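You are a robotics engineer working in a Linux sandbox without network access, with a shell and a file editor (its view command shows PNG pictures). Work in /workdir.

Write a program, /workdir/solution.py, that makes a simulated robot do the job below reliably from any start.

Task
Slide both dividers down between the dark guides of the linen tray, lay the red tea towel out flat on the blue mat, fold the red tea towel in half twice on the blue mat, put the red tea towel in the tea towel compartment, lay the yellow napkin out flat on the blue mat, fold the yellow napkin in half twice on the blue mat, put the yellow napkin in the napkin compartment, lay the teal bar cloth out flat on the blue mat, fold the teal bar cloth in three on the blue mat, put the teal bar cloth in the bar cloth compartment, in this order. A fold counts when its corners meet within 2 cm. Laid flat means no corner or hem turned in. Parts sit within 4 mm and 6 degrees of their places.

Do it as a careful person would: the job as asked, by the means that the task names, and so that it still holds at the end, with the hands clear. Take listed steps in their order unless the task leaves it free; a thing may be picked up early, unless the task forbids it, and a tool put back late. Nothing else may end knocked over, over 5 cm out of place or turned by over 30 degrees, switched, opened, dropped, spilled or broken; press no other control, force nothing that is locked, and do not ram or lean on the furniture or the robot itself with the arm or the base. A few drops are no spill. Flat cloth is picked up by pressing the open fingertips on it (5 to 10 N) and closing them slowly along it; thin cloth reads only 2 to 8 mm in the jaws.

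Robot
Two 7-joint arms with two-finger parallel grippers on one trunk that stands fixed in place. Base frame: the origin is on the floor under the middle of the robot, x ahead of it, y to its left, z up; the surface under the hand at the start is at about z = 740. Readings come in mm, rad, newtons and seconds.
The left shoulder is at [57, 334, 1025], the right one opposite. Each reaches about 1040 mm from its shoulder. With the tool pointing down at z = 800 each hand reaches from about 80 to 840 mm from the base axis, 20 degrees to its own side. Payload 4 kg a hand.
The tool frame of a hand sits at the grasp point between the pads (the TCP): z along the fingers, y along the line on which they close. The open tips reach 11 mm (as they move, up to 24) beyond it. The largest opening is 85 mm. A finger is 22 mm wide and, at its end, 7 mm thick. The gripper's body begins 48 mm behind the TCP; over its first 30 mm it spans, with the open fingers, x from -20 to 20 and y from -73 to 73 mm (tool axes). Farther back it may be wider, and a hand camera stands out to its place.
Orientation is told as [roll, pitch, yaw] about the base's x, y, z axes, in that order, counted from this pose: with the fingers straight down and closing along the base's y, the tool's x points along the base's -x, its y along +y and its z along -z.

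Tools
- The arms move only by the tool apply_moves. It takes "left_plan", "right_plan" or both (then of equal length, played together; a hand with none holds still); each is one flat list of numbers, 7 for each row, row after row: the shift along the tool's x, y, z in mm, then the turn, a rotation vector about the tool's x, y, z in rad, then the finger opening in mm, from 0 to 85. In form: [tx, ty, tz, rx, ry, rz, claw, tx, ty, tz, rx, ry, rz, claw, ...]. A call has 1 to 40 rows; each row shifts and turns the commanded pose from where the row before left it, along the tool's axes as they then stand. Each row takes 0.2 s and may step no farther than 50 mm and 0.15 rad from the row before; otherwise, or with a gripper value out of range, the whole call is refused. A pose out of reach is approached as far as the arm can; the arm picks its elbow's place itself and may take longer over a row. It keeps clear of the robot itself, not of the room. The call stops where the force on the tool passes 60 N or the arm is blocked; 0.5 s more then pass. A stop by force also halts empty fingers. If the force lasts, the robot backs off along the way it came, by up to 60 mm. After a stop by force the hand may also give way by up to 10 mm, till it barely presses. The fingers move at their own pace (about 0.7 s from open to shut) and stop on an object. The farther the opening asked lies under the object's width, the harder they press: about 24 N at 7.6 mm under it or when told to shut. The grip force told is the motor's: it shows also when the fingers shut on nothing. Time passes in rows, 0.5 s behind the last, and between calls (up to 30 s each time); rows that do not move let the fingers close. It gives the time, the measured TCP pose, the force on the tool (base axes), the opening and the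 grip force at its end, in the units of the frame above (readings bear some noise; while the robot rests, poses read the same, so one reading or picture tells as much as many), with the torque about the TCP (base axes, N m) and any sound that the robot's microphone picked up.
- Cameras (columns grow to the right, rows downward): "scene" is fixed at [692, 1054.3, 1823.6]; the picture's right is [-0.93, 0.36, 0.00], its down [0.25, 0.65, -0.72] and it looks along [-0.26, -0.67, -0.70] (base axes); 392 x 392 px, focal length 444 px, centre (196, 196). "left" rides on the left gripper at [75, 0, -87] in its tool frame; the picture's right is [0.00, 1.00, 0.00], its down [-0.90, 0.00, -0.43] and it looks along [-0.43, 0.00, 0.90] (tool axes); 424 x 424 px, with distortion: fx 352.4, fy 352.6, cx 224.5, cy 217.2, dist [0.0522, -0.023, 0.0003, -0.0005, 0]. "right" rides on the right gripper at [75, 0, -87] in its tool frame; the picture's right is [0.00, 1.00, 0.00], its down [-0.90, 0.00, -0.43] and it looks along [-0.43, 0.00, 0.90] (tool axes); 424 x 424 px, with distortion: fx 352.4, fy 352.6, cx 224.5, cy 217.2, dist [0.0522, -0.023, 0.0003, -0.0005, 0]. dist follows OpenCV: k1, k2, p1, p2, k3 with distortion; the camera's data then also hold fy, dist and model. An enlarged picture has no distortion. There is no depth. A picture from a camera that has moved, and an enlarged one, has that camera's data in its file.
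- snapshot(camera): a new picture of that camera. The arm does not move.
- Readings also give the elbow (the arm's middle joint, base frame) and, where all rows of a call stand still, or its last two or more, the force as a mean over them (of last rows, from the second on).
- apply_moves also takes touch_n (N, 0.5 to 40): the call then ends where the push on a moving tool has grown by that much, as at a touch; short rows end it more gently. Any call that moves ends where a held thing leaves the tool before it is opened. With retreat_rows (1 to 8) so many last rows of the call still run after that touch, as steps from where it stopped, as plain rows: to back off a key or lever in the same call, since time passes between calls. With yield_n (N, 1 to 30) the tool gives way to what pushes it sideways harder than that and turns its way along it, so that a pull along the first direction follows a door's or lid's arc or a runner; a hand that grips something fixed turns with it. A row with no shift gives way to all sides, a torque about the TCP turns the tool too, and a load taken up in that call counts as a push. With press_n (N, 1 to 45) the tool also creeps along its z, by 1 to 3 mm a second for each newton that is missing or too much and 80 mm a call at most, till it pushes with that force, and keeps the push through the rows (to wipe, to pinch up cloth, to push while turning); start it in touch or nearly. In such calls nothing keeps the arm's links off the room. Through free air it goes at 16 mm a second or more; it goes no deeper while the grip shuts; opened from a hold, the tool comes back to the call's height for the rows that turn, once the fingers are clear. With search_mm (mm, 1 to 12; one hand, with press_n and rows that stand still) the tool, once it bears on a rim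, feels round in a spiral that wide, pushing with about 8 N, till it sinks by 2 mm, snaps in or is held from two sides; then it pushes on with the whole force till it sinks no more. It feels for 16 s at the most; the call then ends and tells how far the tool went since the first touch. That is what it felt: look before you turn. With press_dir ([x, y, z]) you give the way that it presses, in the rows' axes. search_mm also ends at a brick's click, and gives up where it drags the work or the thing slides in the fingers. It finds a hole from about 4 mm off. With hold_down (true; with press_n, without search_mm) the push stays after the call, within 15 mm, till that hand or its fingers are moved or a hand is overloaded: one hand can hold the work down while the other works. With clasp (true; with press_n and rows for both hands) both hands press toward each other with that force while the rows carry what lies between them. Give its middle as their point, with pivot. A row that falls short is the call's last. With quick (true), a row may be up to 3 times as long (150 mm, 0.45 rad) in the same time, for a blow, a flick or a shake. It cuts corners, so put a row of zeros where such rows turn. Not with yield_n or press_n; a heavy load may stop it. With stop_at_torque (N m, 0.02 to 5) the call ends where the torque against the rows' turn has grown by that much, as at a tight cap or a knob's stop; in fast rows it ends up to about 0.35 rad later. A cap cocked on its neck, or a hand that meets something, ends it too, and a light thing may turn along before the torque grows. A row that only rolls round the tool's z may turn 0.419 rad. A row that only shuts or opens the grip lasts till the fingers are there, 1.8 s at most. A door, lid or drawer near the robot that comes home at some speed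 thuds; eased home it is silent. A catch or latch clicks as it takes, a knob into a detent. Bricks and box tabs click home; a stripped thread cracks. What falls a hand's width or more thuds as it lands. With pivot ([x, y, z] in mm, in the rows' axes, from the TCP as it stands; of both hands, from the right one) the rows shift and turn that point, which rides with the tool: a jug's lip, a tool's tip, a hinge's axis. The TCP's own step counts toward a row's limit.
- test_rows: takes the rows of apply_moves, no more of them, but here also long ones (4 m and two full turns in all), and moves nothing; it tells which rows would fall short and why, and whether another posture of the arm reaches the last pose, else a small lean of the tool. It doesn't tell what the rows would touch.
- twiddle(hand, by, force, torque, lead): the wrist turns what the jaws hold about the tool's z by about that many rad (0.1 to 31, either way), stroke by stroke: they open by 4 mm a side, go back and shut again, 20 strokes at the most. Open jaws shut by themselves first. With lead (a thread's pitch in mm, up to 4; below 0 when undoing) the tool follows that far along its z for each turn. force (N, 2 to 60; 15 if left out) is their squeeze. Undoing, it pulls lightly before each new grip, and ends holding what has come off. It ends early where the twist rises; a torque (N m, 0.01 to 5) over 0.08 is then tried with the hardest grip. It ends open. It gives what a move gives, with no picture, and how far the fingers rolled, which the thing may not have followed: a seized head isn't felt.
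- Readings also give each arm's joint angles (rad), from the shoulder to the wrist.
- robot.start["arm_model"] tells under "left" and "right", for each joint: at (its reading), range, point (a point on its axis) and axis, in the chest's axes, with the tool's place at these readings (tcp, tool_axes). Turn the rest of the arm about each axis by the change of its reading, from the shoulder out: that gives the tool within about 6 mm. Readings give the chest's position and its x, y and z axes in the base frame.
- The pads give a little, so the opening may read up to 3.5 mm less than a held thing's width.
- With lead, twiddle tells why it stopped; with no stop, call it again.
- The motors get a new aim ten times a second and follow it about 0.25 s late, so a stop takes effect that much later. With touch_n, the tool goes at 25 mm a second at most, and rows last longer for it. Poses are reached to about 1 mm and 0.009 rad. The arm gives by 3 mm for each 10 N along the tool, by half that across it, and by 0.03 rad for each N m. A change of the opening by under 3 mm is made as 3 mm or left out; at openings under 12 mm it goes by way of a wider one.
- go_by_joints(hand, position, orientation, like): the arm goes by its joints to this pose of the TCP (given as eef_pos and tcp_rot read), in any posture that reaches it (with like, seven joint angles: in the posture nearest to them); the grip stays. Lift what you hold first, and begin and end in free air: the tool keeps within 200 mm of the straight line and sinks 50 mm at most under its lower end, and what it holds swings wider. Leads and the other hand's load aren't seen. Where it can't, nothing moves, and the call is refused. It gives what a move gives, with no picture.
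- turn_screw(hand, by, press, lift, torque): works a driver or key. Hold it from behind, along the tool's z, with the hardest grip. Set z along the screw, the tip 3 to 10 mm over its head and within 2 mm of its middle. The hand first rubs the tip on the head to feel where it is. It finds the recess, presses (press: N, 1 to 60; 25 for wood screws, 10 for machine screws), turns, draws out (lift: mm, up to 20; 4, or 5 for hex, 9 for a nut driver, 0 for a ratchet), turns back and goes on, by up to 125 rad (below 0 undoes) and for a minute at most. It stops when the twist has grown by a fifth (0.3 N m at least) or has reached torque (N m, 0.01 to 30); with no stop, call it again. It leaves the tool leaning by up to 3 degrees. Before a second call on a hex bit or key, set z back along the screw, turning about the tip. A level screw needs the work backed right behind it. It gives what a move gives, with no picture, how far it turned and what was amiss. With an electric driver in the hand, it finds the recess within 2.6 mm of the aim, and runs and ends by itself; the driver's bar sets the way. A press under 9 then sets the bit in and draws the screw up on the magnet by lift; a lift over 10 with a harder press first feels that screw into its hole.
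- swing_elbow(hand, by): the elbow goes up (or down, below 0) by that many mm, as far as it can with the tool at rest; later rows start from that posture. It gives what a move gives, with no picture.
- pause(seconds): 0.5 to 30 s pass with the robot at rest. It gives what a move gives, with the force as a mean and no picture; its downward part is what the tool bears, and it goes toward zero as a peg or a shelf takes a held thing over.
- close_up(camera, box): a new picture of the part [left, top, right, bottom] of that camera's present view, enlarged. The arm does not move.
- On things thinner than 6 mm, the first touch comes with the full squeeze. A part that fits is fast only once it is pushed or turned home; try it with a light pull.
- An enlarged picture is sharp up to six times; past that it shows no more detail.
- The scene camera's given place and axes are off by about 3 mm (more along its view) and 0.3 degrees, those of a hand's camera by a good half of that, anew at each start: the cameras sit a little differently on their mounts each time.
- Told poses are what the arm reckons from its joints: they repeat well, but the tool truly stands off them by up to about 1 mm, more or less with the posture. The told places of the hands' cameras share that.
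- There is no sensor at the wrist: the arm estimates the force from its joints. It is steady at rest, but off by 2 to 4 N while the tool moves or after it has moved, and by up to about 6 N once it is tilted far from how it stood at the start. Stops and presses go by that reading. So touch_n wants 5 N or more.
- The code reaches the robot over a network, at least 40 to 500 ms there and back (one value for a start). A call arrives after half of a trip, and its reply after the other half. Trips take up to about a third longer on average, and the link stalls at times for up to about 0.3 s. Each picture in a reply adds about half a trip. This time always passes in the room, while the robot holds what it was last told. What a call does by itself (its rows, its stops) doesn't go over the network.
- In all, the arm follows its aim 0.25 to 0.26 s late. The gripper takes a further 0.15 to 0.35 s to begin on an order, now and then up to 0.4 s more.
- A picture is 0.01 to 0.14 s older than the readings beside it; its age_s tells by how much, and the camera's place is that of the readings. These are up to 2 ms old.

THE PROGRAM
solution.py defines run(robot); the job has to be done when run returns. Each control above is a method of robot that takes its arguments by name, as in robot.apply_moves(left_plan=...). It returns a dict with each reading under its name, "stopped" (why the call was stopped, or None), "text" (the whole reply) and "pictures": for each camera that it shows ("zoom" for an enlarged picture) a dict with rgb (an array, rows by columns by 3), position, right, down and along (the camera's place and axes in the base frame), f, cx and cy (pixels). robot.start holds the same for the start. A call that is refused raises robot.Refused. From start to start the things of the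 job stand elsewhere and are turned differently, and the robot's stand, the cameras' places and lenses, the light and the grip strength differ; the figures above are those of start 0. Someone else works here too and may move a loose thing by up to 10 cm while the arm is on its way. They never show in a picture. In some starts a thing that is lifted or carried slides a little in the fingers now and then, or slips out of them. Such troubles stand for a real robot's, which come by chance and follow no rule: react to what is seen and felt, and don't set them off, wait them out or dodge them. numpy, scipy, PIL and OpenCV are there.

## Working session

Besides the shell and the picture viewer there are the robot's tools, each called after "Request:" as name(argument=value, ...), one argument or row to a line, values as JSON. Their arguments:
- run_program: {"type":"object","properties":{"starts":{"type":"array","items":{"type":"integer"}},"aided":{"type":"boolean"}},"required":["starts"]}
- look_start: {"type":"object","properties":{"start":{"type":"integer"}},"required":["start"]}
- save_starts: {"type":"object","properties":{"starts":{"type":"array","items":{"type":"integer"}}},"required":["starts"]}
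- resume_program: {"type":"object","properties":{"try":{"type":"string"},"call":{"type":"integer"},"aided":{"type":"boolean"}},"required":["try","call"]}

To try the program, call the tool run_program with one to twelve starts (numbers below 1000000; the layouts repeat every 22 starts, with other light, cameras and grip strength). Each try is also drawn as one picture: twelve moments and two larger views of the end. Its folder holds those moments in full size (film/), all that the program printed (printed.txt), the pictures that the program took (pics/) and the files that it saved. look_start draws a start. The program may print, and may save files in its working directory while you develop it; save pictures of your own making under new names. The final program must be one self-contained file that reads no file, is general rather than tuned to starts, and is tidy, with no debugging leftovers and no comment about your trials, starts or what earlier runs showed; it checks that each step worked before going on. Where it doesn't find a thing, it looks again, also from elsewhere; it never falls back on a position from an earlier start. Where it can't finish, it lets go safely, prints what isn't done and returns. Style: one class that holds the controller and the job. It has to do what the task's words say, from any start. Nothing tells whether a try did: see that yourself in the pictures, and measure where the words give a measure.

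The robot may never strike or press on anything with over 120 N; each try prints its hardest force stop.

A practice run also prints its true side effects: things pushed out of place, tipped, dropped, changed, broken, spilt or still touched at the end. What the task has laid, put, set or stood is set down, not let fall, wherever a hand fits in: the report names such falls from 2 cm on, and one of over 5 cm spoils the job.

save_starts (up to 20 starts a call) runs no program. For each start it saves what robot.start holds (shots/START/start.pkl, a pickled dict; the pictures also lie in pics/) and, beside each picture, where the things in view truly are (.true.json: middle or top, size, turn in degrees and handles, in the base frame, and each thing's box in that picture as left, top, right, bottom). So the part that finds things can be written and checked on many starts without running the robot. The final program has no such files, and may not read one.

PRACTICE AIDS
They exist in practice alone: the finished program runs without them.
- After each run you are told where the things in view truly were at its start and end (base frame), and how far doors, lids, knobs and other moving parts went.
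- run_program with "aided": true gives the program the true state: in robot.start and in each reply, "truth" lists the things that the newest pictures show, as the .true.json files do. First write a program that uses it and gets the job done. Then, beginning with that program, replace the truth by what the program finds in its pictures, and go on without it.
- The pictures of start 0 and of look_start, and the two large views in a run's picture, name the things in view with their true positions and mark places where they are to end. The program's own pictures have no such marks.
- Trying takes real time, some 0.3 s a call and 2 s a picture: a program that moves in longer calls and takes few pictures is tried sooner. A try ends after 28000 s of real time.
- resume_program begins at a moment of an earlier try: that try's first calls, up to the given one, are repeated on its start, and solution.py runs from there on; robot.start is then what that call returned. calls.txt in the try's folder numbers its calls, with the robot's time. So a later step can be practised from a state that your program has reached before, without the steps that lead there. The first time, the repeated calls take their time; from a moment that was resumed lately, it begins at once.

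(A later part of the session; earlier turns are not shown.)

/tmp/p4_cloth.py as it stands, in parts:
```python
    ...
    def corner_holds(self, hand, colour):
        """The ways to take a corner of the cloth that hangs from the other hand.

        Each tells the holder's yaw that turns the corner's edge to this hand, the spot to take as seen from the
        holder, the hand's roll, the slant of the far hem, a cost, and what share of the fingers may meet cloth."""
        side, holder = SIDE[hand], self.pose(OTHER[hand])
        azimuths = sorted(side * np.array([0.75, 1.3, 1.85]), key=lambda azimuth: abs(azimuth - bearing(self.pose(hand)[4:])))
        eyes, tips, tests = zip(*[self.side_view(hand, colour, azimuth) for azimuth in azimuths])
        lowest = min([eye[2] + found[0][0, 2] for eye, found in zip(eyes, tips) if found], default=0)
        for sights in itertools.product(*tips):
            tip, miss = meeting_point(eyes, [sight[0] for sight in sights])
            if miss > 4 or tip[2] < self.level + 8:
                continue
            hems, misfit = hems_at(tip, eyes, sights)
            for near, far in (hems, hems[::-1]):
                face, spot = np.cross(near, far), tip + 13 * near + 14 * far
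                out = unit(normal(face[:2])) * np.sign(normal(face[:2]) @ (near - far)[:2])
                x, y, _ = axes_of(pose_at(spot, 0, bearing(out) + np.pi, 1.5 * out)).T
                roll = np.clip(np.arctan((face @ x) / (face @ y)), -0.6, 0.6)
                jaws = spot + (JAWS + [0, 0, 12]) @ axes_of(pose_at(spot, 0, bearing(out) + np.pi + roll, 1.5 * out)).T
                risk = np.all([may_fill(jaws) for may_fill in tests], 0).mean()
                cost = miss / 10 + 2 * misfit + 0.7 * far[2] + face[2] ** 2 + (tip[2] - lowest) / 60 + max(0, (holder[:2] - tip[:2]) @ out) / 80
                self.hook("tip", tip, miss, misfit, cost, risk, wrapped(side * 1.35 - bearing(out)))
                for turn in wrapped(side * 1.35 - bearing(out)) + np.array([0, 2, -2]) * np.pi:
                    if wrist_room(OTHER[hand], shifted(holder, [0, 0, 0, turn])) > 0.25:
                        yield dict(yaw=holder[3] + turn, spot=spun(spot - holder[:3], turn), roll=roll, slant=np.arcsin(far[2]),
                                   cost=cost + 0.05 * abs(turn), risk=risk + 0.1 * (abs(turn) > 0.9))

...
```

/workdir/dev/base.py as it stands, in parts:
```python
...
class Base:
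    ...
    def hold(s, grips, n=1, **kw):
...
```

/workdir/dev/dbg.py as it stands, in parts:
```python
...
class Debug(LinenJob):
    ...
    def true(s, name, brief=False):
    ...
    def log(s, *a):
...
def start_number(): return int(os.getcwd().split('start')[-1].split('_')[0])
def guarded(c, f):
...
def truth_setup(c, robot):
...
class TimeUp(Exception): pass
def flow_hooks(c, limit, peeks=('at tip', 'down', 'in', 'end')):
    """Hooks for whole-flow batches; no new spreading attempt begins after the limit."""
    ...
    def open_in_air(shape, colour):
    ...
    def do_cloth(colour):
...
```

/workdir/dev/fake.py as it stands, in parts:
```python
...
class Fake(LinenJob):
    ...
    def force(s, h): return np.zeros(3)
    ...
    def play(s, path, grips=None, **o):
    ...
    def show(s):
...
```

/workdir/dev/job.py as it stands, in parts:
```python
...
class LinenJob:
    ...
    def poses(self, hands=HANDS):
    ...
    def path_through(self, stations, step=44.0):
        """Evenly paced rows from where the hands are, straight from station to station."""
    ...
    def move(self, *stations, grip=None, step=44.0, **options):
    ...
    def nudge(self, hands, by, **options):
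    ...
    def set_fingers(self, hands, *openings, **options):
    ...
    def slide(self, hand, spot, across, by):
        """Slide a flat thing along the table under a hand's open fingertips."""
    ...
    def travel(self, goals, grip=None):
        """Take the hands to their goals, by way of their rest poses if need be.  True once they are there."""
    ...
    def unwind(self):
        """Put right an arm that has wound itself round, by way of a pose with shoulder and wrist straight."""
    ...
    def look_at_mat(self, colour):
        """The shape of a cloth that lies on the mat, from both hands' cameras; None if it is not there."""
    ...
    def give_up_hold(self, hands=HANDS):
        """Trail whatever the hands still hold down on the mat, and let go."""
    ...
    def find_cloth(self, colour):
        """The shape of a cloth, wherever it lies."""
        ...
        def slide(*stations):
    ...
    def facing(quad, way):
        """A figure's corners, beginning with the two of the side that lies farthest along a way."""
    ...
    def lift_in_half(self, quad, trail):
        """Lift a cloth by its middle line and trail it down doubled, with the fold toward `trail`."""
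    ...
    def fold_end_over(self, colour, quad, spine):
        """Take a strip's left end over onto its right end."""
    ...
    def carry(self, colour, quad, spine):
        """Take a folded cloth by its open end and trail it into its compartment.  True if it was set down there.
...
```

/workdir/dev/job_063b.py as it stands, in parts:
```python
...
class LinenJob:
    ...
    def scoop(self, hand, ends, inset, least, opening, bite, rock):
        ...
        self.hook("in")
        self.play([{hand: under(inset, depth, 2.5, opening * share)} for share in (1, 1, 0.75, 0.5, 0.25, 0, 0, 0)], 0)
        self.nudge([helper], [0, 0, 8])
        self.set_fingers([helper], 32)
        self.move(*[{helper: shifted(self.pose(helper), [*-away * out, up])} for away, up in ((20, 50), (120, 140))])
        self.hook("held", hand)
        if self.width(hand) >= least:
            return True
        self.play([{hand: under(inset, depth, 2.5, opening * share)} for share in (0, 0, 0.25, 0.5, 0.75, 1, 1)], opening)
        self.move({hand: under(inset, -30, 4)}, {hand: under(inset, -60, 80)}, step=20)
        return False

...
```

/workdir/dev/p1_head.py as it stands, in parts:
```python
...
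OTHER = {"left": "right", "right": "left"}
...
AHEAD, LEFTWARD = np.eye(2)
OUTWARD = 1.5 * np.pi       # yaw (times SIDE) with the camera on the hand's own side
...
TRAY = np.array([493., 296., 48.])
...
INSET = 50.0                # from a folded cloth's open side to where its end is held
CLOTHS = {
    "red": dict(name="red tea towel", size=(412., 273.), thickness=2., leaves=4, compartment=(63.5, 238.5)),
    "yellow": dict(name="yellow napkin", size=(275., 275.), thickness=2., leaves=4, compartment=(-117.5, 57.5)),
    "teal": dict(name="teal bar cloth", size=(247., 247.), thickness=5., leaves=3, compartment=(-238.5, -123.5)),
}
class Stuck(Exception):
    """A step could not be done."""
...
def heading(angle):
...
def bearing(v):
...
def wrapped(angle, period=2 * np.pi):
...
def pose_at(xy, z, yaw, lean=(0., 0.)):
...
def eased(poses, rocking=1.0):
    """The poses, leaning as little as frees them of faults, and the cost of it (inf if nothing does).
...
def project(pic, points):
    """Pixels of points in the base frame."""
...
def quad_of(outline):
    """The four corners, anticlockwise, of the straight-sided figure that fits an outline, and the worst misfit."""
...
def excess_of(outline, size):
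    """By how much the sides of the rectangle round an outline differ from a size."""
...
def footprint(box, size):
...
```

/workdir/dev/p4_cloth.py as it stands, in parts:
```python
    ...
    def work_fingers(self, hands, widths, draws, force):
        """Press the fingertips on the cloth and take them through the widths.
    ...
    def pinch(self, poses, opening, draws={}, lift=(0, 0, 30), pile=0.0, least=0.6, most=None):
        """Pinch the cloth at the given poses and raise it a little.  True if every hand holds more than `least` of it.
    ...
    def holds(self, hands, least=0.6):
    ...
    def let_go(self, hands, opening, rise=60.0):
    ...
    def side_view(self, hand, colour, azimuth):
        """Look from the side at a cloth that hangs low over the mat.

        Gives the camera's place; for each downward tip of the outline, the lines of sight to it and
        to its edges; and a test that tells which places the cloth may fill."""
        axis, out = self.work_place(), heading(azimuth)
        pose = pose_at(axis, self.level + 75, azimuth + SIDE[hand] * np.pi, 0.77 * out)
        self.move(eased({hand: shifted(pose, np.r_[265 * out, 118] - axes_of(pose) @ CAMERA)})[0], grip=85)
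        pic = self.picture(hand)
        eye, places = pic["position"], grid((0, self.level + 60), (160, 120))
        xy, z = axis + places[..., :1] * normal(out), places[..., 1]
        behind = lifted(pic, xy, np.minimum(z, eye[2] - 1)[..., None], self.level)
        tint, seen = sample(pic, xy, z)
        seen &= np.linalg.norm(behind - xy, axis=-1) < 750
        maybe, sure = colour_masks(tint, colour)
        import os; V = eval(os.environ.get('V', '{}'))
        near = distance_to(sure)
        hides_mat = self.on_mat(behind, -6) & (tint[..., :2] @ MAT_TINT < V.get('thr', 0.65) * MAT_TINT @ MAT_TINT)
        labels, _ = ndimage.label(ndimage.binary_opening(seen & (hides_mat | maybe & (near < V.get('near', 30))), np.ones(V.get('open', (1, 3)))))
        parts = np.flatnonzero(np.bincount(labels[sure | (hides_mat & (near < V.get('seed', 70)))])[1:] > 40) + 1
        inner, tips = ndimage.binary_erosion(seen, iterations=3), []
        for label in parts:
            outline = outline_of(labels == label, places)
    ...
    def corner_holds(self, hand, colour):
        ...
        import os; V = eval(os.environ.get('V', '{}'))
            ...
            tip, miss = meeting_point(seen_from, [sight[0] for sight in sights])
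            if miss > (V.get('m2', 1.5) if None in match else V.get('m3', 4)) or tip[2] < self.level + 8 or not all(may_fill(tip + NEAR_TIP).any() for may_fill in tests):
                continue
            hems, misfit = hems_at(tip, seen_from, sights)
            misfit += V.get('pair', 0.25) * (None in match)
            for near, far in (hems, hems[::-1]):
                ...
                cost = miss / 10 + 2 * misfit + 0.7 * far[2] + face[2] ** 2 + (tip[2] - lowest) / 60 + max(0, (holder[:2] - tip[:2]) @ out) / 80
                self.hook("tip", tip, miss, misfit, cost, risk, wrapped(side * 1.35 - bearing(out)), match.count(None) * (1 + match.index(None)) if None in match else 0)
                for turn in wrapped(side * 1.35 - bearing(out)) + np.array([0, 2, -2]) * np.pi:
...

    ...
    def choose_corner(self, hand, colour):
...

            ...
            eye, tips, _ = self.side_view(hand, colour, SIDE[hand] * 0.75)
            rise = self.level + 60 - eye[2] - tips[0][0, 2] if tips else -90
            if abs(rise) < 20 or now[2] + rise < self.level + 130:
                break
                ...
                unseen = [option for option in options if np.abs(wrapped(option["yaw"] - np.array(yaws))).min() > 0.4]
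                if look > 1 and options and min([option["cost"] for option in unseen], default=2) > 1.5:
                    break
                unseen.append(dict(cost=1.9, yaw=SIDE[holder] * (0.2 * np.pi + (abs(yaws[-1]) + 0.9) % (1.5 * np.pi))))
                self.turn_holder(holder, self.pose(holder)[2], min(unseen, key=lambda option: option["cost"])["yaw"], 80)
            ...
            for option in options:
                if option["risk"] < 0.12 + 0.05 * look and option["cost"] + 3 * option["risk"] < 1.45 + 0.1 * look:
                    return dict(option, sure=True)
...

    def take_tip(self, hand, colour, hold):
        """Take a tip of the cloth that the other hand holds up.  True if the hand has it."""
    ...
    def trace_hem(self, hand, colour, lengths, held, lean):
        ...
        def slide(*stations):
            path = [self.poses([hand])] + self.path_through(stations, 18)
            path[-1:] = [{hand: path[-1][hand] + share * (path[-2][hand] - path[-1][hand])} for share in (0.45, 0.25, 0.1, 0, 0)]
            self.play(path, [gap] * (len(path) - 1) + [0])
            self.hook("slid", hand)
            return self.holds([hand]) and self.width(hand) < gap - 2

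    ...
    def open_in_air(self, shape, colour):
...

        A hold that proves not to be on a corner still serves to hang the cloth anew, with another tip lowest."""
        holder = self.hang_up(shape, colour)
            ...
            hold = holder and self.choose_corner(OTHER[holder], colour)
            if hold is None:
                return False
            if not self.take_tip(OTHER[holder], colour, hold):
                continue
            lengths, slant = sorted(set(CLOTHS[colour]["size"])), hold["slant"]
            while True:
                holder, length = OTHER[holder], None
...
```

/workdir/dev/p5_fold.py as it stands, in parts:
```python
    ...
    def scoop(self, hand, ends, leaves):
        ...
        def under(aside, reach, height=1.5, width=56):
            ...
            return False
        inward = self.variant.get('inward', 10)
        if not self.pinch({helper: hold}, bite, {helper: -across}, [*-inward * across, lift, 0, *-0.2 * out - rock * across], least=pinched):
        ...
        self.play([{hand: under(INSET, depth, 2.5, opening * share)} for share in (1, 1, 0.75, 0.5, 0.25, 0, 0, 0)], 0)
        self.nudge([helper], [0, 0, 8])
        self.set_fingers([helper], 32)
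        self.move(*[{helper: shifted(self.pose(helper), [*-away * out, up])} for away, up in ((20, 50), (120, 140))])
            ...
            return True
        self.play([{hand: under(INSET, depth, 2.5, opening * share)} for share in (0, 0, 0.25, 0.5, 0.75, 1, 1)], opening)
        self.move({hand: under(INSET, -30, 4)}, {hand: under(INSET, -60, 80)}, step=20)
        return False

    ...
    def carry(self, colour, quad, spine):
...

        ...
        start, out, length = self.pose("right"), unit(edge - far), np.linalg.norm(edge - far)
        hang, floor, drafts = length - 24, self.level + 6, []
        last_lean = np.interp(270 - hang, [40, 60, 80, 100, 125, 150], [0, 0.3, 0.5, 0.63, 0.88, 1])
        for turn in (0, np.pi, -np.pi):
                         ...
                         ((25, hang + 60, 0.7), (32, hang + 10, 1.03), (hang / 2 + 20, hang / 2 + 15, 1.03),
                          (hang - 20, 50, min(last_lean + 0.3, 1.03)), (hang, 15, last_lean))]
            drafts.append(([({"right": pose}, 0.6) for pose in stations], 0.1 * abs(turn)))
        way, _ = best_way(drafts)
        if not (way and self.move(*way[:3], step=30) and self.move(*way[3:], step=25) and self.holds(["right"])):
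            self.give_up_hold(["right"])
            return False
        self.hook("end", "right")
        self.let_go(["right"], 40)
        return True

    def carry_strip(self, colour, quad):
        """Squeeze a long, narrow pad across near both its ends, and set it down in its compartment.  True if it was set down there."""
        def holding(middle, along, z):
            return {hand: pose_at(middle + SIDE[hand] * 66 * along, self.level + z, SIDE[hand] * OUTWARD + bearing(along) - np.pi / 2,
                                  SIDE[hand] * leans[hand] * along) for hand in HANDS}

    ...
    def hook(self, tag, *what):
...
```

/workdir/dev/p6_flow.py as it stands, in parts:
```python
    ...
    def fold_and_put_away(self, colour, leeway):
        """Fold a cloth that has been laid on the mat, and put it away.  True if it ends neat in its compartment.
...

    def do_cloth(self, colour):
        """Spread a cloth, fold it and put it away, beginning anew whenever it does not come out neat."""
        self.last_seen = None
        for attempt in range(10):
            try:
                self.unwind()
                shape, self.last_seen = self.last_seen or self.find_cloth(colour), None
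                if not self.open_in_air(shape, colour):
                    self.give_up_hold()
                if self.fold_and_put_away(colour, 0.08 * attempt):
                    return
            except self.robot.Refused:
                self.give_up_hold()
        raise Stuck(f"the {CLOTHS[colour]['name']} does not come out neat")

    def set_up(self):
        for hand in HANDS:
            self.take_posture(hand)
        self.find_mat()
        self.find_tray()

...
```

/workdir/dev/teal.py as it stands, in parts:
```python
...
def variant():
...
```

```bash
cd /workdir; python3 - <<'E'
p='dev/p4_cloth.py'; s=open(p).read()
s=s.replace("        import os; V = eval(os.environ.get('V', '{}'))\n","")
for a,b in (("V.get('thr', 0.65)","0.65"),("V.get('near', 30)","30"),("V.get('open', (1, 3))","(1, 3)"),("V.get('seed', 70)","70"),("V.get('m2', 1.5)","1.5"),("V.get('m3', 4)","4"),("V.get('pair', 0.25)","0.4")):
    assert a in s; s=s.replace(a,b)
s=s.replace('wrapped(side * 1.35 - bearing(out)), match.count(None) * (1 + match.index(None)) if None in match else 0)','wrapped(side * 1.35 - bearing(out)))')
s=s.replace("np.r_[265 * out, 118]","np.r_[265 * out, 124]")
s=s.replace("rise = self.level + 60 - eye[2]","rise = self.level + 48 - eye[2]").replace("if abs(rise) < 20 or","if abs(rise) < 16 or")
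s=s.replace('''option["risk"] < 0.12 + 0.05 * look and option["cost"] + 3 * option["risk"] < 1.45 + 0.1 * look''','''option["risk"] < 0.12 + 0.015 * look and option["cost"] + 3 * option["risk"] < 1.5 + 0.27 * look''')
old=s[s.index("                if look > 1 and options and min("):s.index("                unseen.append(dict(cost=1.9")]
s=s.replace(old,"")
s=s.replace('''            if hold is None:
                return False
            if not self.take_tip(OTHER[holder], colour, hold):
                continue
            lengths, slant = sorted(set(CLOTHS[colour]["size"])), hold["slant"]
''','''            lengths = sorted(set(CLOTHS[colour]["size"]))
            if hold is None or len(lengths) > 1 and not hold["sure"]:
                return False
            if not self.take_tip(OTHER[holder], colour, hold):
                continue
            slant = hold["slant"]
''')
s=s.replace("A hold that proves not to be on a corner still serves to hang the cloth anew, with another tip lowest.","A doubtful hold still serves to hang a square cloth anew, with another tip lowest.")
old=s[s.index("            path = [self.poses([hand])] + self.path_through(stations, 18)"):s.index('            self.hook("slid", hand)')]
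new='''            for way in (stations, stations[-1:]):
                path = [self.poses([hand])] + self.path_through(way, 18)
                path[-1:] = [{hand: path[-1][hand] + share * (path[-2][hand] - path[-1][hand])} for share in (0.45, 0.25, 0.1, 0, 0)]
                if self.play(path, [gap] * (len(path) - 1) + [0]) or np.linalg.norm(self.force(hand)) > 10:
                    break
'''
s=s.replace(old,new)
open(p,'w').write(s)

p='dev/p5_fold.py'; s=open(p).read()
old=s[s.index("        inward = self.variant.get('inward', 10)"):s.index('        self.nudge([helper], [0, 0, 8])')]
new='''        V = self.variant if leaves == 4 else {}
        inset, gap, over = V.get('inset', INSET), V.get('gap', opening), V.get('over', 0)
        if not self.pinch({helper: hold}, bite, {helper: -across}, [0, 0, lift, 0, *-0.2 * out - rock * across], least=pinched):
            return False
        self.hook("raised")
        entry = breadth - max(bite, 52)
        self.move({hand: under(breadth + 18, -10, 20)}, {hand: under(breadth + 18, depth)}, step=30)
        self.move({hand: under(entry, depth)}, step=12)
        self.hook("lift")
        self.nudge([helper], [0, 0, 5 - lift], step=14)
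        if V.get('unpinch'):
            self.work_fingers([helper], [0, 0, 0, *np.arange(15, bite + 6, 8)], {helper: -across}, 5)
        self.set_fingers([helper], *[self.grip[helper]] * 4, press_n=5, hold_down=True)
        self.hook("pinned")
        if gap < opening:
            self.play([{hand: under(entry, depth, 2.5, gap + (opening - gap) * share)} for share in (1, 1, 0.7, 0.4, 0.1, 0, 0)], gap)
        self.move({hand: under(inset - over, depth, 1.5, gap)}, {hand: under(inset, depth, 1.5, gap)}, step=12)
        self.hook("in")
        self.play([{hand: under(inset, depth, 2.5, gap * share)} for share in (1, 1, 0.75, 0.5, 0.25, 0, 0, 0)], 0)
'''
s=s.replace(old,new)
s=s.replace("self.set_fingers([helper], 32)","self.set_fingers([helper], max(32, self.grip[helper]))")
s=s.replace("self.play([{hand: under(INSET, depth, 2.5, opening * share)} for share in (0, 0, 0.25","self.play([{hand: under(inset, depth, 2.5, opening * share)} for share in (0, 0, 0.25").replace("self.move({hand: under(INSET, -30, 4)}, {hand: under(INSET, -60, 80)}","self.move({hand: under(inset, -30, 4)}, {hand: under(inset, -60, 80)}")
s=s.replace("hang, floor, drafts = length - 24, self.level + 6, []","hang, floor, drafts = length - 24, self.level + self.variant.get('floor', 6), []")
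s=s.replace("last_lean = np.interp(270 - hang, [40, 60, 80, 100, 125, 150], [0, 0.3, 0.5, 0.63, 0.88, 1])","last_lean, free_lean = np.interp([270 - hang, 236 - hang], [40, 60, 80, 100, 125, 150], [0, 0.3, 0.5, 0.63, 0.88, 1])")
s=s.replace("(hang, 15, last_lean))]","(hang, 15, last_lean),\n                          (hang + 2, 18, last_lean), (hang + 34, 8 + 11 * free_lean, free_lean), (hang + 38, 80, free_lean))]")
s=s.replace("self.move(*way[3:], step=25) and self.holds([\"right\"])):","self.move(*way[3:-3], step=25) and self.holds([\"right\"])):")
s=s.replace('''        self.hook("end", "right")
        self.let_go(["right"], 40)
        return True
''','''        self.hook("end", "right")
        if self.variant.get('low'):
            self.move(way[-3], way[-3], way[-3], grip=26)
            self.move(way[-2], step=10)
            self.move(way[-1], step=30)
        else:
            self.let_go(["right"], 40)
        return True
''')
open(p,'w').write(s)
E
dev/build.sh; sed -n '/def choose_corner/,/def take_tip/p' dev/p4_cloth.py; sed -n '/^def eased(/,/^def project/p' dev/p1_head.py; cat dev/t7.py | head -40; cat dev/fake.py | head -60
```

```text
    def choose_corner(self, hand, colour):
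        """Turn the hanging cloth till a corner shows that the fingers can reach freely.

        Gives the best way to take a tip, marked as sure if it is such a corner; None if no tip shows."""
        holder, options, yaws = OTHER[hand], [], []
        for _ in range(5):
            now = self.pose(holder)
            eye, tips, _ = self.side_view(hand, colour, SIDE[hand] * 0.75)
            rise = self.level + 48 - eye[2] - tips[0][0, 2] if tips else -90
            if abs(rise) < 16 or now[2] + rise < self.level + 130:
                break
            self.turn_holder(holder, now[2] + rise, now[3], 80)
        for look in range(4):
            if yaws:
                unseen = [option for option in options if np.abs(wrapped(option["yaw"] - np.array(yaws))).min() > 0.4]
                unseen.append(dict(cost=1.9, yaw=SIDE[holder] * (0.2 * np.pi + (abs(yaws[-1]) + 0.9) % (1.5 * np.pi))))
                self.turn_holder(holder, self.pose(holder)[2], min(unseen, key=lambda option: option["cost"])["yaw"], 80)
            if not self.holds([holder]):
                return None
            yaws.append(self.pose(holder)[3])
            options = [option for option in options if abs(wrapped(option["yaw"] - yaws[-1])) > 0.4] + list(self.corner_holds(hand, colour))
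            options.sort(key=lambda option: option["cost"] + 3 * option["risk"])
            for option in options:
                if option["risk"] < 0.12 + 0.015 * look and option["cost"] + 3 * option["risk"] < 1.5 + 0.27 * look:
                    return dict(option, sure=True)
        return dict(options[0], sure=False) if options else None

    def take_tip(self, hand, colour, hold):
def eased(poses, rocking=1.0):
    """The poses, leaning as little as frees them of faults, and the cost of it (inf if nothing does).

    `rocking` weighs a lean that lifts one fingertip above the other."""
    def leaning(x):
        return {hand: pose + np.r_[0, 0, 0, 0, a * heading(pose[3]) + b / rocking * normal(heading(pose[3]))]
                for (hand, pose), (a, b) in zip(poses.items(), x.reshape(-1, 2))}

    x = np.zeros(2 * len(poses))
    if faults(poses).max() > 0:
        x = optimize.least_squares(lambda x: np.r_[x, faults(leaning(x)) / 2], x, max_nfev=25, xtol=1e-3, ftol=1e-3).x
    leant = leaning(x)
    room = min(wrist_room(hand, pose) for hand, pose in leant.items())
    if faults(leant).max() > 4 or room < 0.05 or np.abs(x).max() > (0.42 if rocking > 10 else 0.9):
        return leant, np.inf
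    return leant, x @ x + max(0, 0.4 - room)


def eased_way(stations):
    """Ease each (poses, rocking) of a way; gives the poses and the summed cost."""
    way, total = [], 0.0
    for poses, rocking in stations:
        poses, cost = eased(poses, rocking)
        way.append(poses)
        total += cost * (4 if rocking > 10 else 1)
        if total == np.inf:
            break
    return way, total


def best_way(drafts, tries=4):
    """Of drafts (stations, price), the eased way that costs least, and its cost."""
    rough = [price + sum(faults(poses).sum() for poses, _ in stations[::2] + stations[-1:]) / 400 for stations, price in drafts]
    best = None, np.inf
    for index in np.argsort(rough):
        stations, price = drafts[index]
        if tries and price < best[1] - 0.05 and min(wrist_room(h, p) for poses, _ in stations for h, p in poses.items()) > 0:
            way, cost = eased_way(stations)
            best = min(best, (way, cost + price), key=lambda option: option[1])
            tries -= 1
    return best


# ---------------------------------------------------------------------- pictures

def project(pic, points):
from fake import *
for mat in ([440, 10], [440, 210], [490, -140], [390, 10]):
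    c = Fake(mat); print(mat); c.tray_has_moved = lambda: False; c.is_put_away = lambda *a: True; c.width = lambda h: max(c.grip[h], 3.5)
    c.shape_in = lambda *a: dict(middle=c.q.mean(0), outline=np.vstack([np.linspace(c.q[k], c.q[(k + 1) % 4], 100) for k in range(4)])); c.picture = lambda cam: None
    def rect(mid, sx, sy): return c.mat + mid + np.array([[-1, -1], [1, -1], [1, 1], [-1, 1]]) * [sx / 2, sy / 2]
    for colour, w, d in (('red', 412, 273), ('yellow', 275, 275)):
        c.lift_in_half(rect([-20, 14], d, w), AHEAD); y = min(230 - w / 2, 50)
        c.q = rect([-77, y], d / 2, w); c.fold_end_over(colour, c.q, AHEAD)
        print(c.put_away(colour, rect([-77, y - w / 4], d / 2, w / 2)), c.put_away(colour, rect([-77, -94 + w / 4], d / 2, w / 2))); c.show(); c.worst = {}
    c.fold_in_three(rect([-30, 50], 247, 247), AHEAD); print(c.put_away('teal', rect([50, 50], 86, 247))); c.show()
"""A kinematic stand-in for the robot, to catch plain errors and refused rows before a try."""
import sys, pickle; sys.path.insert(0, '/workdir/dev')
from dbg import *
import glob
class Fake(LinenJob):
    def __init__(s, mat, pics=None):
        class R: start = {}
        super().__init__(R()); s.mat = np.array(mat, float); s.tray = np.r_[s.mat + [85, -420], 764, 0, 0, 0]
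        s.P = {h: s.rest_pose(h) for h in HANDS}; s.reading = dict(stopped=None, text=''); s.pics = pics; s.worst = {}
    def log(s, *a): print(*a)
    def pose(s, h): return s.P[h].copy()
    def width(s, h): return max(s.grip[h], 1.5)
    def force(s, h): return np.zeros(3)
    def picture(s, cam): return s.pics.pop(0)
    def play(s, path, grips=None, **o):
        import inspect
        who = [f.function for f in inspect.stack() if f.function not in ('play', 'move', 'nudge', 'set_fingers', '<module>')][0]
        for k, poses in enumerate(path):
            for h, p in poses.items():
                a, b = axes_of(s.P[h]), axes_of(p); ang = Rotation.from_matrix(a.T @ b).magnitude(); d = np.linalg.norm(p[:3] - TIP * b[:, 2] - s.P[h][:3] + TIP * a[:, 2])
                if ang > .15 or d > 50: print('REFUSED', who, ang, d)
                s.P[h] = p
                if grips is not None: s.grip[h] = np.broadcast_to(grips, len(path))[k]
            low = min((arm_of(h, p)[0][4:13, 2] - ARM_RADII[4:13]).min() for h, p in s.P.items()) - s.level
            w = s.worst.setdefault(who, [np.zeros(7), 9, 999, 999]); w[3] = min(w[3], (np.linalg.norm(np.maximum(np.abs(arm_of('right', s.P['right'])[0] - s.tray[:3]) - TRAY / 2, 0), axis=1) - ARM_RADII).min()); w[0] = np.maximum(w[0], faults(s.P, 0)); w[1] = min(w[1], *[wrist_room(h, p) for h, p in s.P.items()]); w[2] = min(w[2], low)
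        return True
    def show(s):
        for k, w in s.worst.items():
            if w[0].max() > 5 or w[1] < .3 or w[2] < 20 or w[3] < 25: print('   ', k, w[0].round(), 'room %.2f low %d tray %d' % tuple(w[1:]))
if __name__ == '__main__':
    from show import load
    for mat in ([440, 10], [440, -90], [440, 210], [490, -140], [390, 10]):
        for colour in ('red', 'teal'):
            c = Fake(mat); print(mat, colour); c.width = lambda h: max(c.grip[h], 1.5)
            def tips_from(hand, colour, az):
                axis = c.work_place()
                out = heading(az); pose = pose_at(axis, c.level + 75, az + SIDE[hand] * np.pi, 0.77 * out)
                c.move(eased({hand: shifted(pose, np.r_[265 * out, 118] - axes_of(pose) @ CAMERA)})[0], grip=85)
                p = c.pose(hand); eye = p[:3] + axes_of(p) @ CAMERA; H = c.pose(OTHER[hand])
                pts = H[:3] + spun(np.array([[30, 20, 0.], [48, 20, 18], [12, 20, 18]]) - [0, 0, 370 if colour == 'red' else 250], H[3])
                return eye, [pts - eye], lambda p: np.zeros(len(p), bool)
            c.side_view = tips_from
            t = np.linspace(0, 6.28, 100); mid = c.mat + ([200, 430] if colour == 'red' else [290, 150])
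            print(c.open_in_air(dict(outline=mid + 80 * heading(t).T, middle=mid), colour)); c.show(); c.worst = {}
            for tr in HANDS:
                top = c.presenting(OTHER[tr], colour, .6); c.P.update(top); c.P.update(c.tracing(tr, top[OTHER[tr]], CLOTHS[colour]['size'][0] - 50, 40)); c.lay_out(tr, colour, .6); print('  tracer', tr); c.show(); c.worst = {}
```

```bash
cd /workdir; python3 - <<'E'
p='dev/p6_flow.py'; s=open(p).read()
old=s[s.index("    def do_cloth(self, colour):"):s.index("    def set_up(self):")]
new='''    def do_cloth(self, colour):
        """Spread a cloth, fold it and put it away, beginning anew whenever it does not come out neat."""
        self.last_seen, lays = None, 0
        while self.reading["time_s"] < PATIENCE:
            try:
                self.unwind()
                shape, self.last_seen = self.last_seen or self.find_cloth(colour), None
                laid = self.open_in_air(shape, colour)
                if not laid:
                    self.give_up_hold()
                if self.fold_and_put_away(colour, min(0.08 * lays, 0.7)):
                    return
                lays += laid
            except self.robot.Refused:
                self.give_up_hold()
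                lays += 1
        raise Stuck(f"the {CLOTHS[colour]['name']} does not come out neat")

'''
s=s.replace(old,new); open(p,'w').write(s)
p='dev/p1_head.py'; s=open(p).read()
s=s.replace("CLOTHS = {","PATIENCE = 5600.0           # s from the start, after which no cloth is begun anew\nCLOTHS = {")
open(p,'w').write(s)
E
cat >> dev/dbg.py <<'E'

def corner_views(c, colour, tag):
    """Close pictures of the stack of corners, saved with the truth."""
    P = np.array(c.true(colour)['own_corners']); C = P.mean(0); out = []
    for az, lean in ((0, 0.0), (-0.5, 0.45)):
        yaw = -OUTWARD + az; cam = -heading(yaw)
        pose = pose_at(C[:2] + cam * (14 + 95 * lean), c.level + 75, yaw, lean * cam)
        c.travel(eased({'right': pose})[0], 85)
        pic = c.robot.snapshot(camera='right')['pictures']['right']
        u = project(pic, C); h = 48 * pic['f'] / np.linalg.norm(pic['position'] - C)
        box = [int(v) for v in np.clip([u[0] - h, u[1] - h, u[0] + h, u[1] + h], 0, 423)]
        z = c.robot.close_up(camera='right', box=box)['pictures']['zoom']
        out.append((pic, z))
    c.ncorner = getattr(c, 'ncorner', 0) + 1
    pickle.dump(dict(pics=out, truth=c.true(colour), colour=colour, tag=tag, level=c.level, mount=c.mount), open(f'corner{c.ncorner:02d}.pkl', 'wb'))
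    c.log('RES corner', c.ncorner)
class Again(Exception): pass
def carry_trials(c, n, variants):
    """Carry the folded cloth again and again, back onto the mat."""
    state = dict(k=n)
    c.compartment = lambda colour: np.array([455., c.mat[1] + dict(red=120, yellow=50)[colour] - 130])
    def put_away(colour, quad):
        corner_views(c, colour, 'fold')
        for k in range(7):
            if time.time() - c.t0 > c.limit: raise TimeUp
            quad = c.facing(quad, LEFTWARD); room = quad[2:, 1].mean() - footprint(c.tray, TRAY)[:, 1].max(); ok = False
            if room < 160: c.slide('left', quad[:2].mean(0) - 30 * LEFTWARD, quad[1] - quad[0], (178 - room) * LEFTWARD)
            else:
                state['k'] += 1; v = variants(state['k']); c.variant = dict(v, floor=0); c.log('RES variant', k, v); c.hook('stage', 2, quad)
                ok = c.carry(colour, quad, AHEAD)
            c.unwind(); shape = c.look_at_mat(colour)
            if shape is None: break
            quad = quad_of(shape['outline'])[0]; P = np.array(c.true(colour)['own_corners'])
            if ok: c.hook('put', [excess_of(shape['outline'], np.array(CLOTHS[colour]['size']) / 2)]); corner_views(c, colour, 'put')
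            c.last_seen = shape
            if np.linalg.norm(P[:, None, :2] - P[None, :, :2], axis=2).max() > 42: break
        raise Again
    c.put_away = put_away
E
dev/build.sh; cat > solution.py <<'E'
import sys; sys.path.insert(0, '/workdir/dev')
from dbg import *
def run(robot):
    n = start_number(); c = Debug(robot); flow_hooks(c, 2350, peeks=('at tip', 'down', 'in'))
    scoops = [dict(gap=12), dict(gap=7), dict(over=14), dict(unpinch=1, gap=10), dict()]
    carry_trials(c, n, lambda k: dict(scoops[k % 5], low=int(k % 3 > 0), inset=[36, 50][k // 2 % 2]))
    def go():
        truth_setup(c, robot); c.tray_has_moved = lambda: False
        try:
            while True:
                try: c.do_cloth('red' if n % 12 in (0, 2, 5, 7, 9) else 'yellow')
                except Again: pass
        except TimeUp: c.log('RES time up')
    guarded(c, go)
E
cd dev; cat > t7.py <<'E'
from fake import *
for mat, V in (([440, 10], dict(gap=7, low=1)), ([440, 210], dict(over=14, low=1, inset=36)), ([490, -140], dict(unpinch=1, gap=10, low=1)), ([390, 10], {})):
    c = Fake(mat); c.variant = V; print(mat); c.tray_has_moved = lambda: False; c.is_put_away = lambda *a: True; c.width = lambda h: max(c.grip[h], 3.5)
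    c.shape_in = lambda *a: dict(middle=c.q.mean(0), outline=np.vstack([np.linspace(c.q[k], c.q[(k + 1) % 4], 100) for k in range(4)])); c.picture = lambda cam: None
    def rect(mid, sx, sy): return c.mat + mid + np.array([[-1, -1], [1, -1], [1, 1], [-1, 1]]) * [sx / 2, sy / 2]
    for colour, w, d in (('red', 412, 273), ('yellow', 275, 275)):
        c.lift_in_half(rect([-20, 14], d, w), AHEAD); y = min(230 - w / 2, 50)
        c.q = rect([-77, y], d / 2, w); c.fold_end_over(colour, c.q, AHEAD)
        c.q = rect([-20, -94 + w / 4], d / 2, w / 2); print(c.put_away(colour, c.q)); c.show(); c.worst = {}
        old = c.compartment; c.compartment = lambda colour: np.array([455., c.mat[1] + dict(red=120, yellow=50)[colour] - 130]); print(c.put_away(colour, c.q), c.P['right'].round(1)); c.compartment = old; c.worst = {}
E
python3 t7.py; python3 fake.py 2>&1 | tail -12
```

```text
[440, 10]
True
    scoop [0. 0. 0. 0. 0. 0. 6.] room 0.71 low -10 tray 16
    look_past [0. 0. 0. 0. 0. 0. 0.] room 0.93 low -10 tray 16
    fold_end_over [0. 0. 0. 0. 0. 0. 0.] room 1.76 low 16 tray 250
    carry [0. 0. 0. 0. 0. 0. 0.] room 1.79 low 11 tray -20
True [430.8 -90.  828.   -3.1   0.   -0.2]
True
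    scoop [0. 0. 0. 0. 0. 0. 6.] room 0.77 low -10 tray 16
    look_past [0. 0. 0. 0. 0. 0. 0.] room 0.93 low -10 tray 16
    fold_end_over [0. 0. 0. 0. 0. 0. 0.] room 1.76 low 9 tray 250
    carry [0. 0. 0. 0. 0. 0. 0.] room 1.79 low 5 tray -28
True [430.2 -91.5 828.   -3.1   0.   -0.9]
[440, 210]
True
    scoop [0. 0. 0. 0. 0. 0. 6.] room 0.56 low -10 tray 16
    look_past [0. 0. 0. 0. 0. 0. 0.] room 0.69 low -10 tray 16
    fold_end_over [0. 0. 0. 0. 0. 0. 0.] room 1.76 low 16 tray 253
    carry [0. 0. 0. 0. 0. 0. 0.] room 2.25 low 11 tray -20
True [416.8 110.  828.   -3.1   0.   -0.2]
True
    travel [0. 0. 0. 0. 9. 0. 0.] room 0.57 low 99 tray 59
    let_go [0. 0. 0. 0. 5. 0. 0.] room 0.93 low 44 tray 106
    scoop [0. 0. 0. 0. 0. 0. 6.] room 0.56 low -10 tray 16
    look_past [0. 0. 0. 0. 0. 0. 0.] room 0.62 low -10 tray 16
    fold_end_over [0. 0. 0. 0. 0. 0. 0.] room 1.76 low 9 tray 253
    carry [0. 0. 0. 0. 0. 0. 0.] room 2.25 low 5 tray -28
True [416.2 108.5 828.   -3.1   0.   -0.9]
[490, -140]
True
    travel [ 0. 11.  0.  0.  0.  0.  0.] room 0.82 low 99 tray 59
    work_fingers [0. 0. 0. 0. 0. 0. 0.] room 0.79 low 10 tray 43
    let_go [0. 8. 0. 0. 0. 0. 0.] room 1.15 low 44 tray 58
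    scoop [0. 0. 0. 0. 0. 0. 6.] room 0.84 low -10 tray 16
    look_past [0. 0. 0. 0. 0. 0. 0.] room 0.89 low -10 tray 16
    fold_end_over [0. 0. 0. 0. 0. 0. 0.] room 1.98 low 16 tray 250
    carry [0. 0. 0. 0. 1. 0. 0.] room 1.76 low 11 tray -14
True [ 430.8 -240.   828.    -3.1    0.    -0.2]
True
    travel [ 0. 10.  0.  0.  0.  0.  0.] room 0.82 low 99 tray 59
    work_fingers [0. 0. 0. 0. 0. 0. 0.] room 0.79 low 10 tray 43
    let_go [0. 7. 0. 0. 0. 0. 0.] room 1.09 low 44 tray 124
    scoop [0. 0. 0. 0. 0. 0. 6.] room 0.84 low -10 tray 16
    look_past [0. 0. 0. 0. 0. 0. 0.] room 0.80 low -10 tray 16
    fold_end_over [0. 0. 0. 0. 0. 0. 0.] room 2.04 low 9 tray 250
    carry [0. 0. 0. 0. 0. 0. 0.] room 1.76 low 5 tray -28
True [ 430.2 -241.5  828.    -3.1    0.    -0.9]
[390, 10]
True
    let_go [0. 0. 0. 0. 0. 0. 0.] room 1.27 low 44 tray -20
    scoop [0. 0. 0. 0. 0. 0. 6.] room 0.63 low -10 tray 16
    look_past [0. 0. 0. 0. 0. 0. 0.] room 0.85 low -10 tray 16
    fold_end_over [7. 0. 0. 0. 0. 0. 0.] room 1.76 low 16 tray 250
    carry [0. 0. 0. 0. 0. 0. 0.] room 1.79 low 11 tray -20
True [430.8 -52.  823.   -3.1   0.   -0.6]
True
    let_go [0. 0. 0. 0. 0. 0. 0.] room 1.13 low 5 tray -28
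    scoop [0. 0. 0. 0. 0. 0. 6.] room 0.69 low -10 tray 16
    look_past [0. 0. 0. 0. 0. 0. 0.] room 0.84 low -10 tray 16
    fold_end_over [8. 0. 0. 0. 0. 0. 0.] room 1.76 low 9 tray 250
    carry [0. 0. 0. 0. 0. 0. 0.] room 1.79 low 5 tray -28
True [430.2 -53.5 823.   -3.1   0.   -1. ]
[390, 10] red
False
  tracer left
    lay_out [0. 0. 0. 2. 0. 0. 0.] room 1.09 low 22 tray 0
  tracer right
    lay_out [0. 0. 0. 0. 0. 0. 0.] room 0.97 low 2 tray 39
[390, 10] teal
False
  tracer left
    lay_out [0. 0. 0. 6. 0. 0. 0.] room 1.35 low 2 tray 27
  tracer right
    lay_out [2. 0. 0. 0. 0. 0. 0.] room 1.01 low 2 tray 63
```

```bash
cd /workdir; cat solution.py; wc -l dev/p*.py dev/dbg.py
```

```text
import sys; sys.path.insert(0, '/workdir/dev')
from dbg import *
def run(robot):
    n = start_number(); c = Debug(robot); flow_hooks(c, 2350, peeks=('at tip', 'down', 'in'))
    scoops = [dict(gap=12), dict(gap=7), dict(over=14), dict(unpinch=1, gap=10), dict()]
    carry_trials(c, n, lambda k: dict(scoops[k % 5], low=int(k % 3 > 0), inset=[36, 50][k // 2 % 2]))
    def go():
        truth_setup(c, robot); c.tray_has_moved = lambda: False
        try:
            while True:
                try: c.do_cloth('red' if n % 12 in (0, 2, 5, 7, 9) else 'yellow')
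                except Again: pass
        except TimeUp: c.log('RES time up')
    guarded(c, go)
   411 dev/p1_head.py
   311 dev/p2_core.py
   337 dev/p3_tray.py
   434 dev/p4_cloth.py
   193 dev/p5_fold.py
   133 dev/p6_flow.py
    13 dev/peeks.py
    22 dev/puts.py
    26 dev/puts2.py
    12 dev/puts3.py
   255 dev/dbg.py
  2147 total
```

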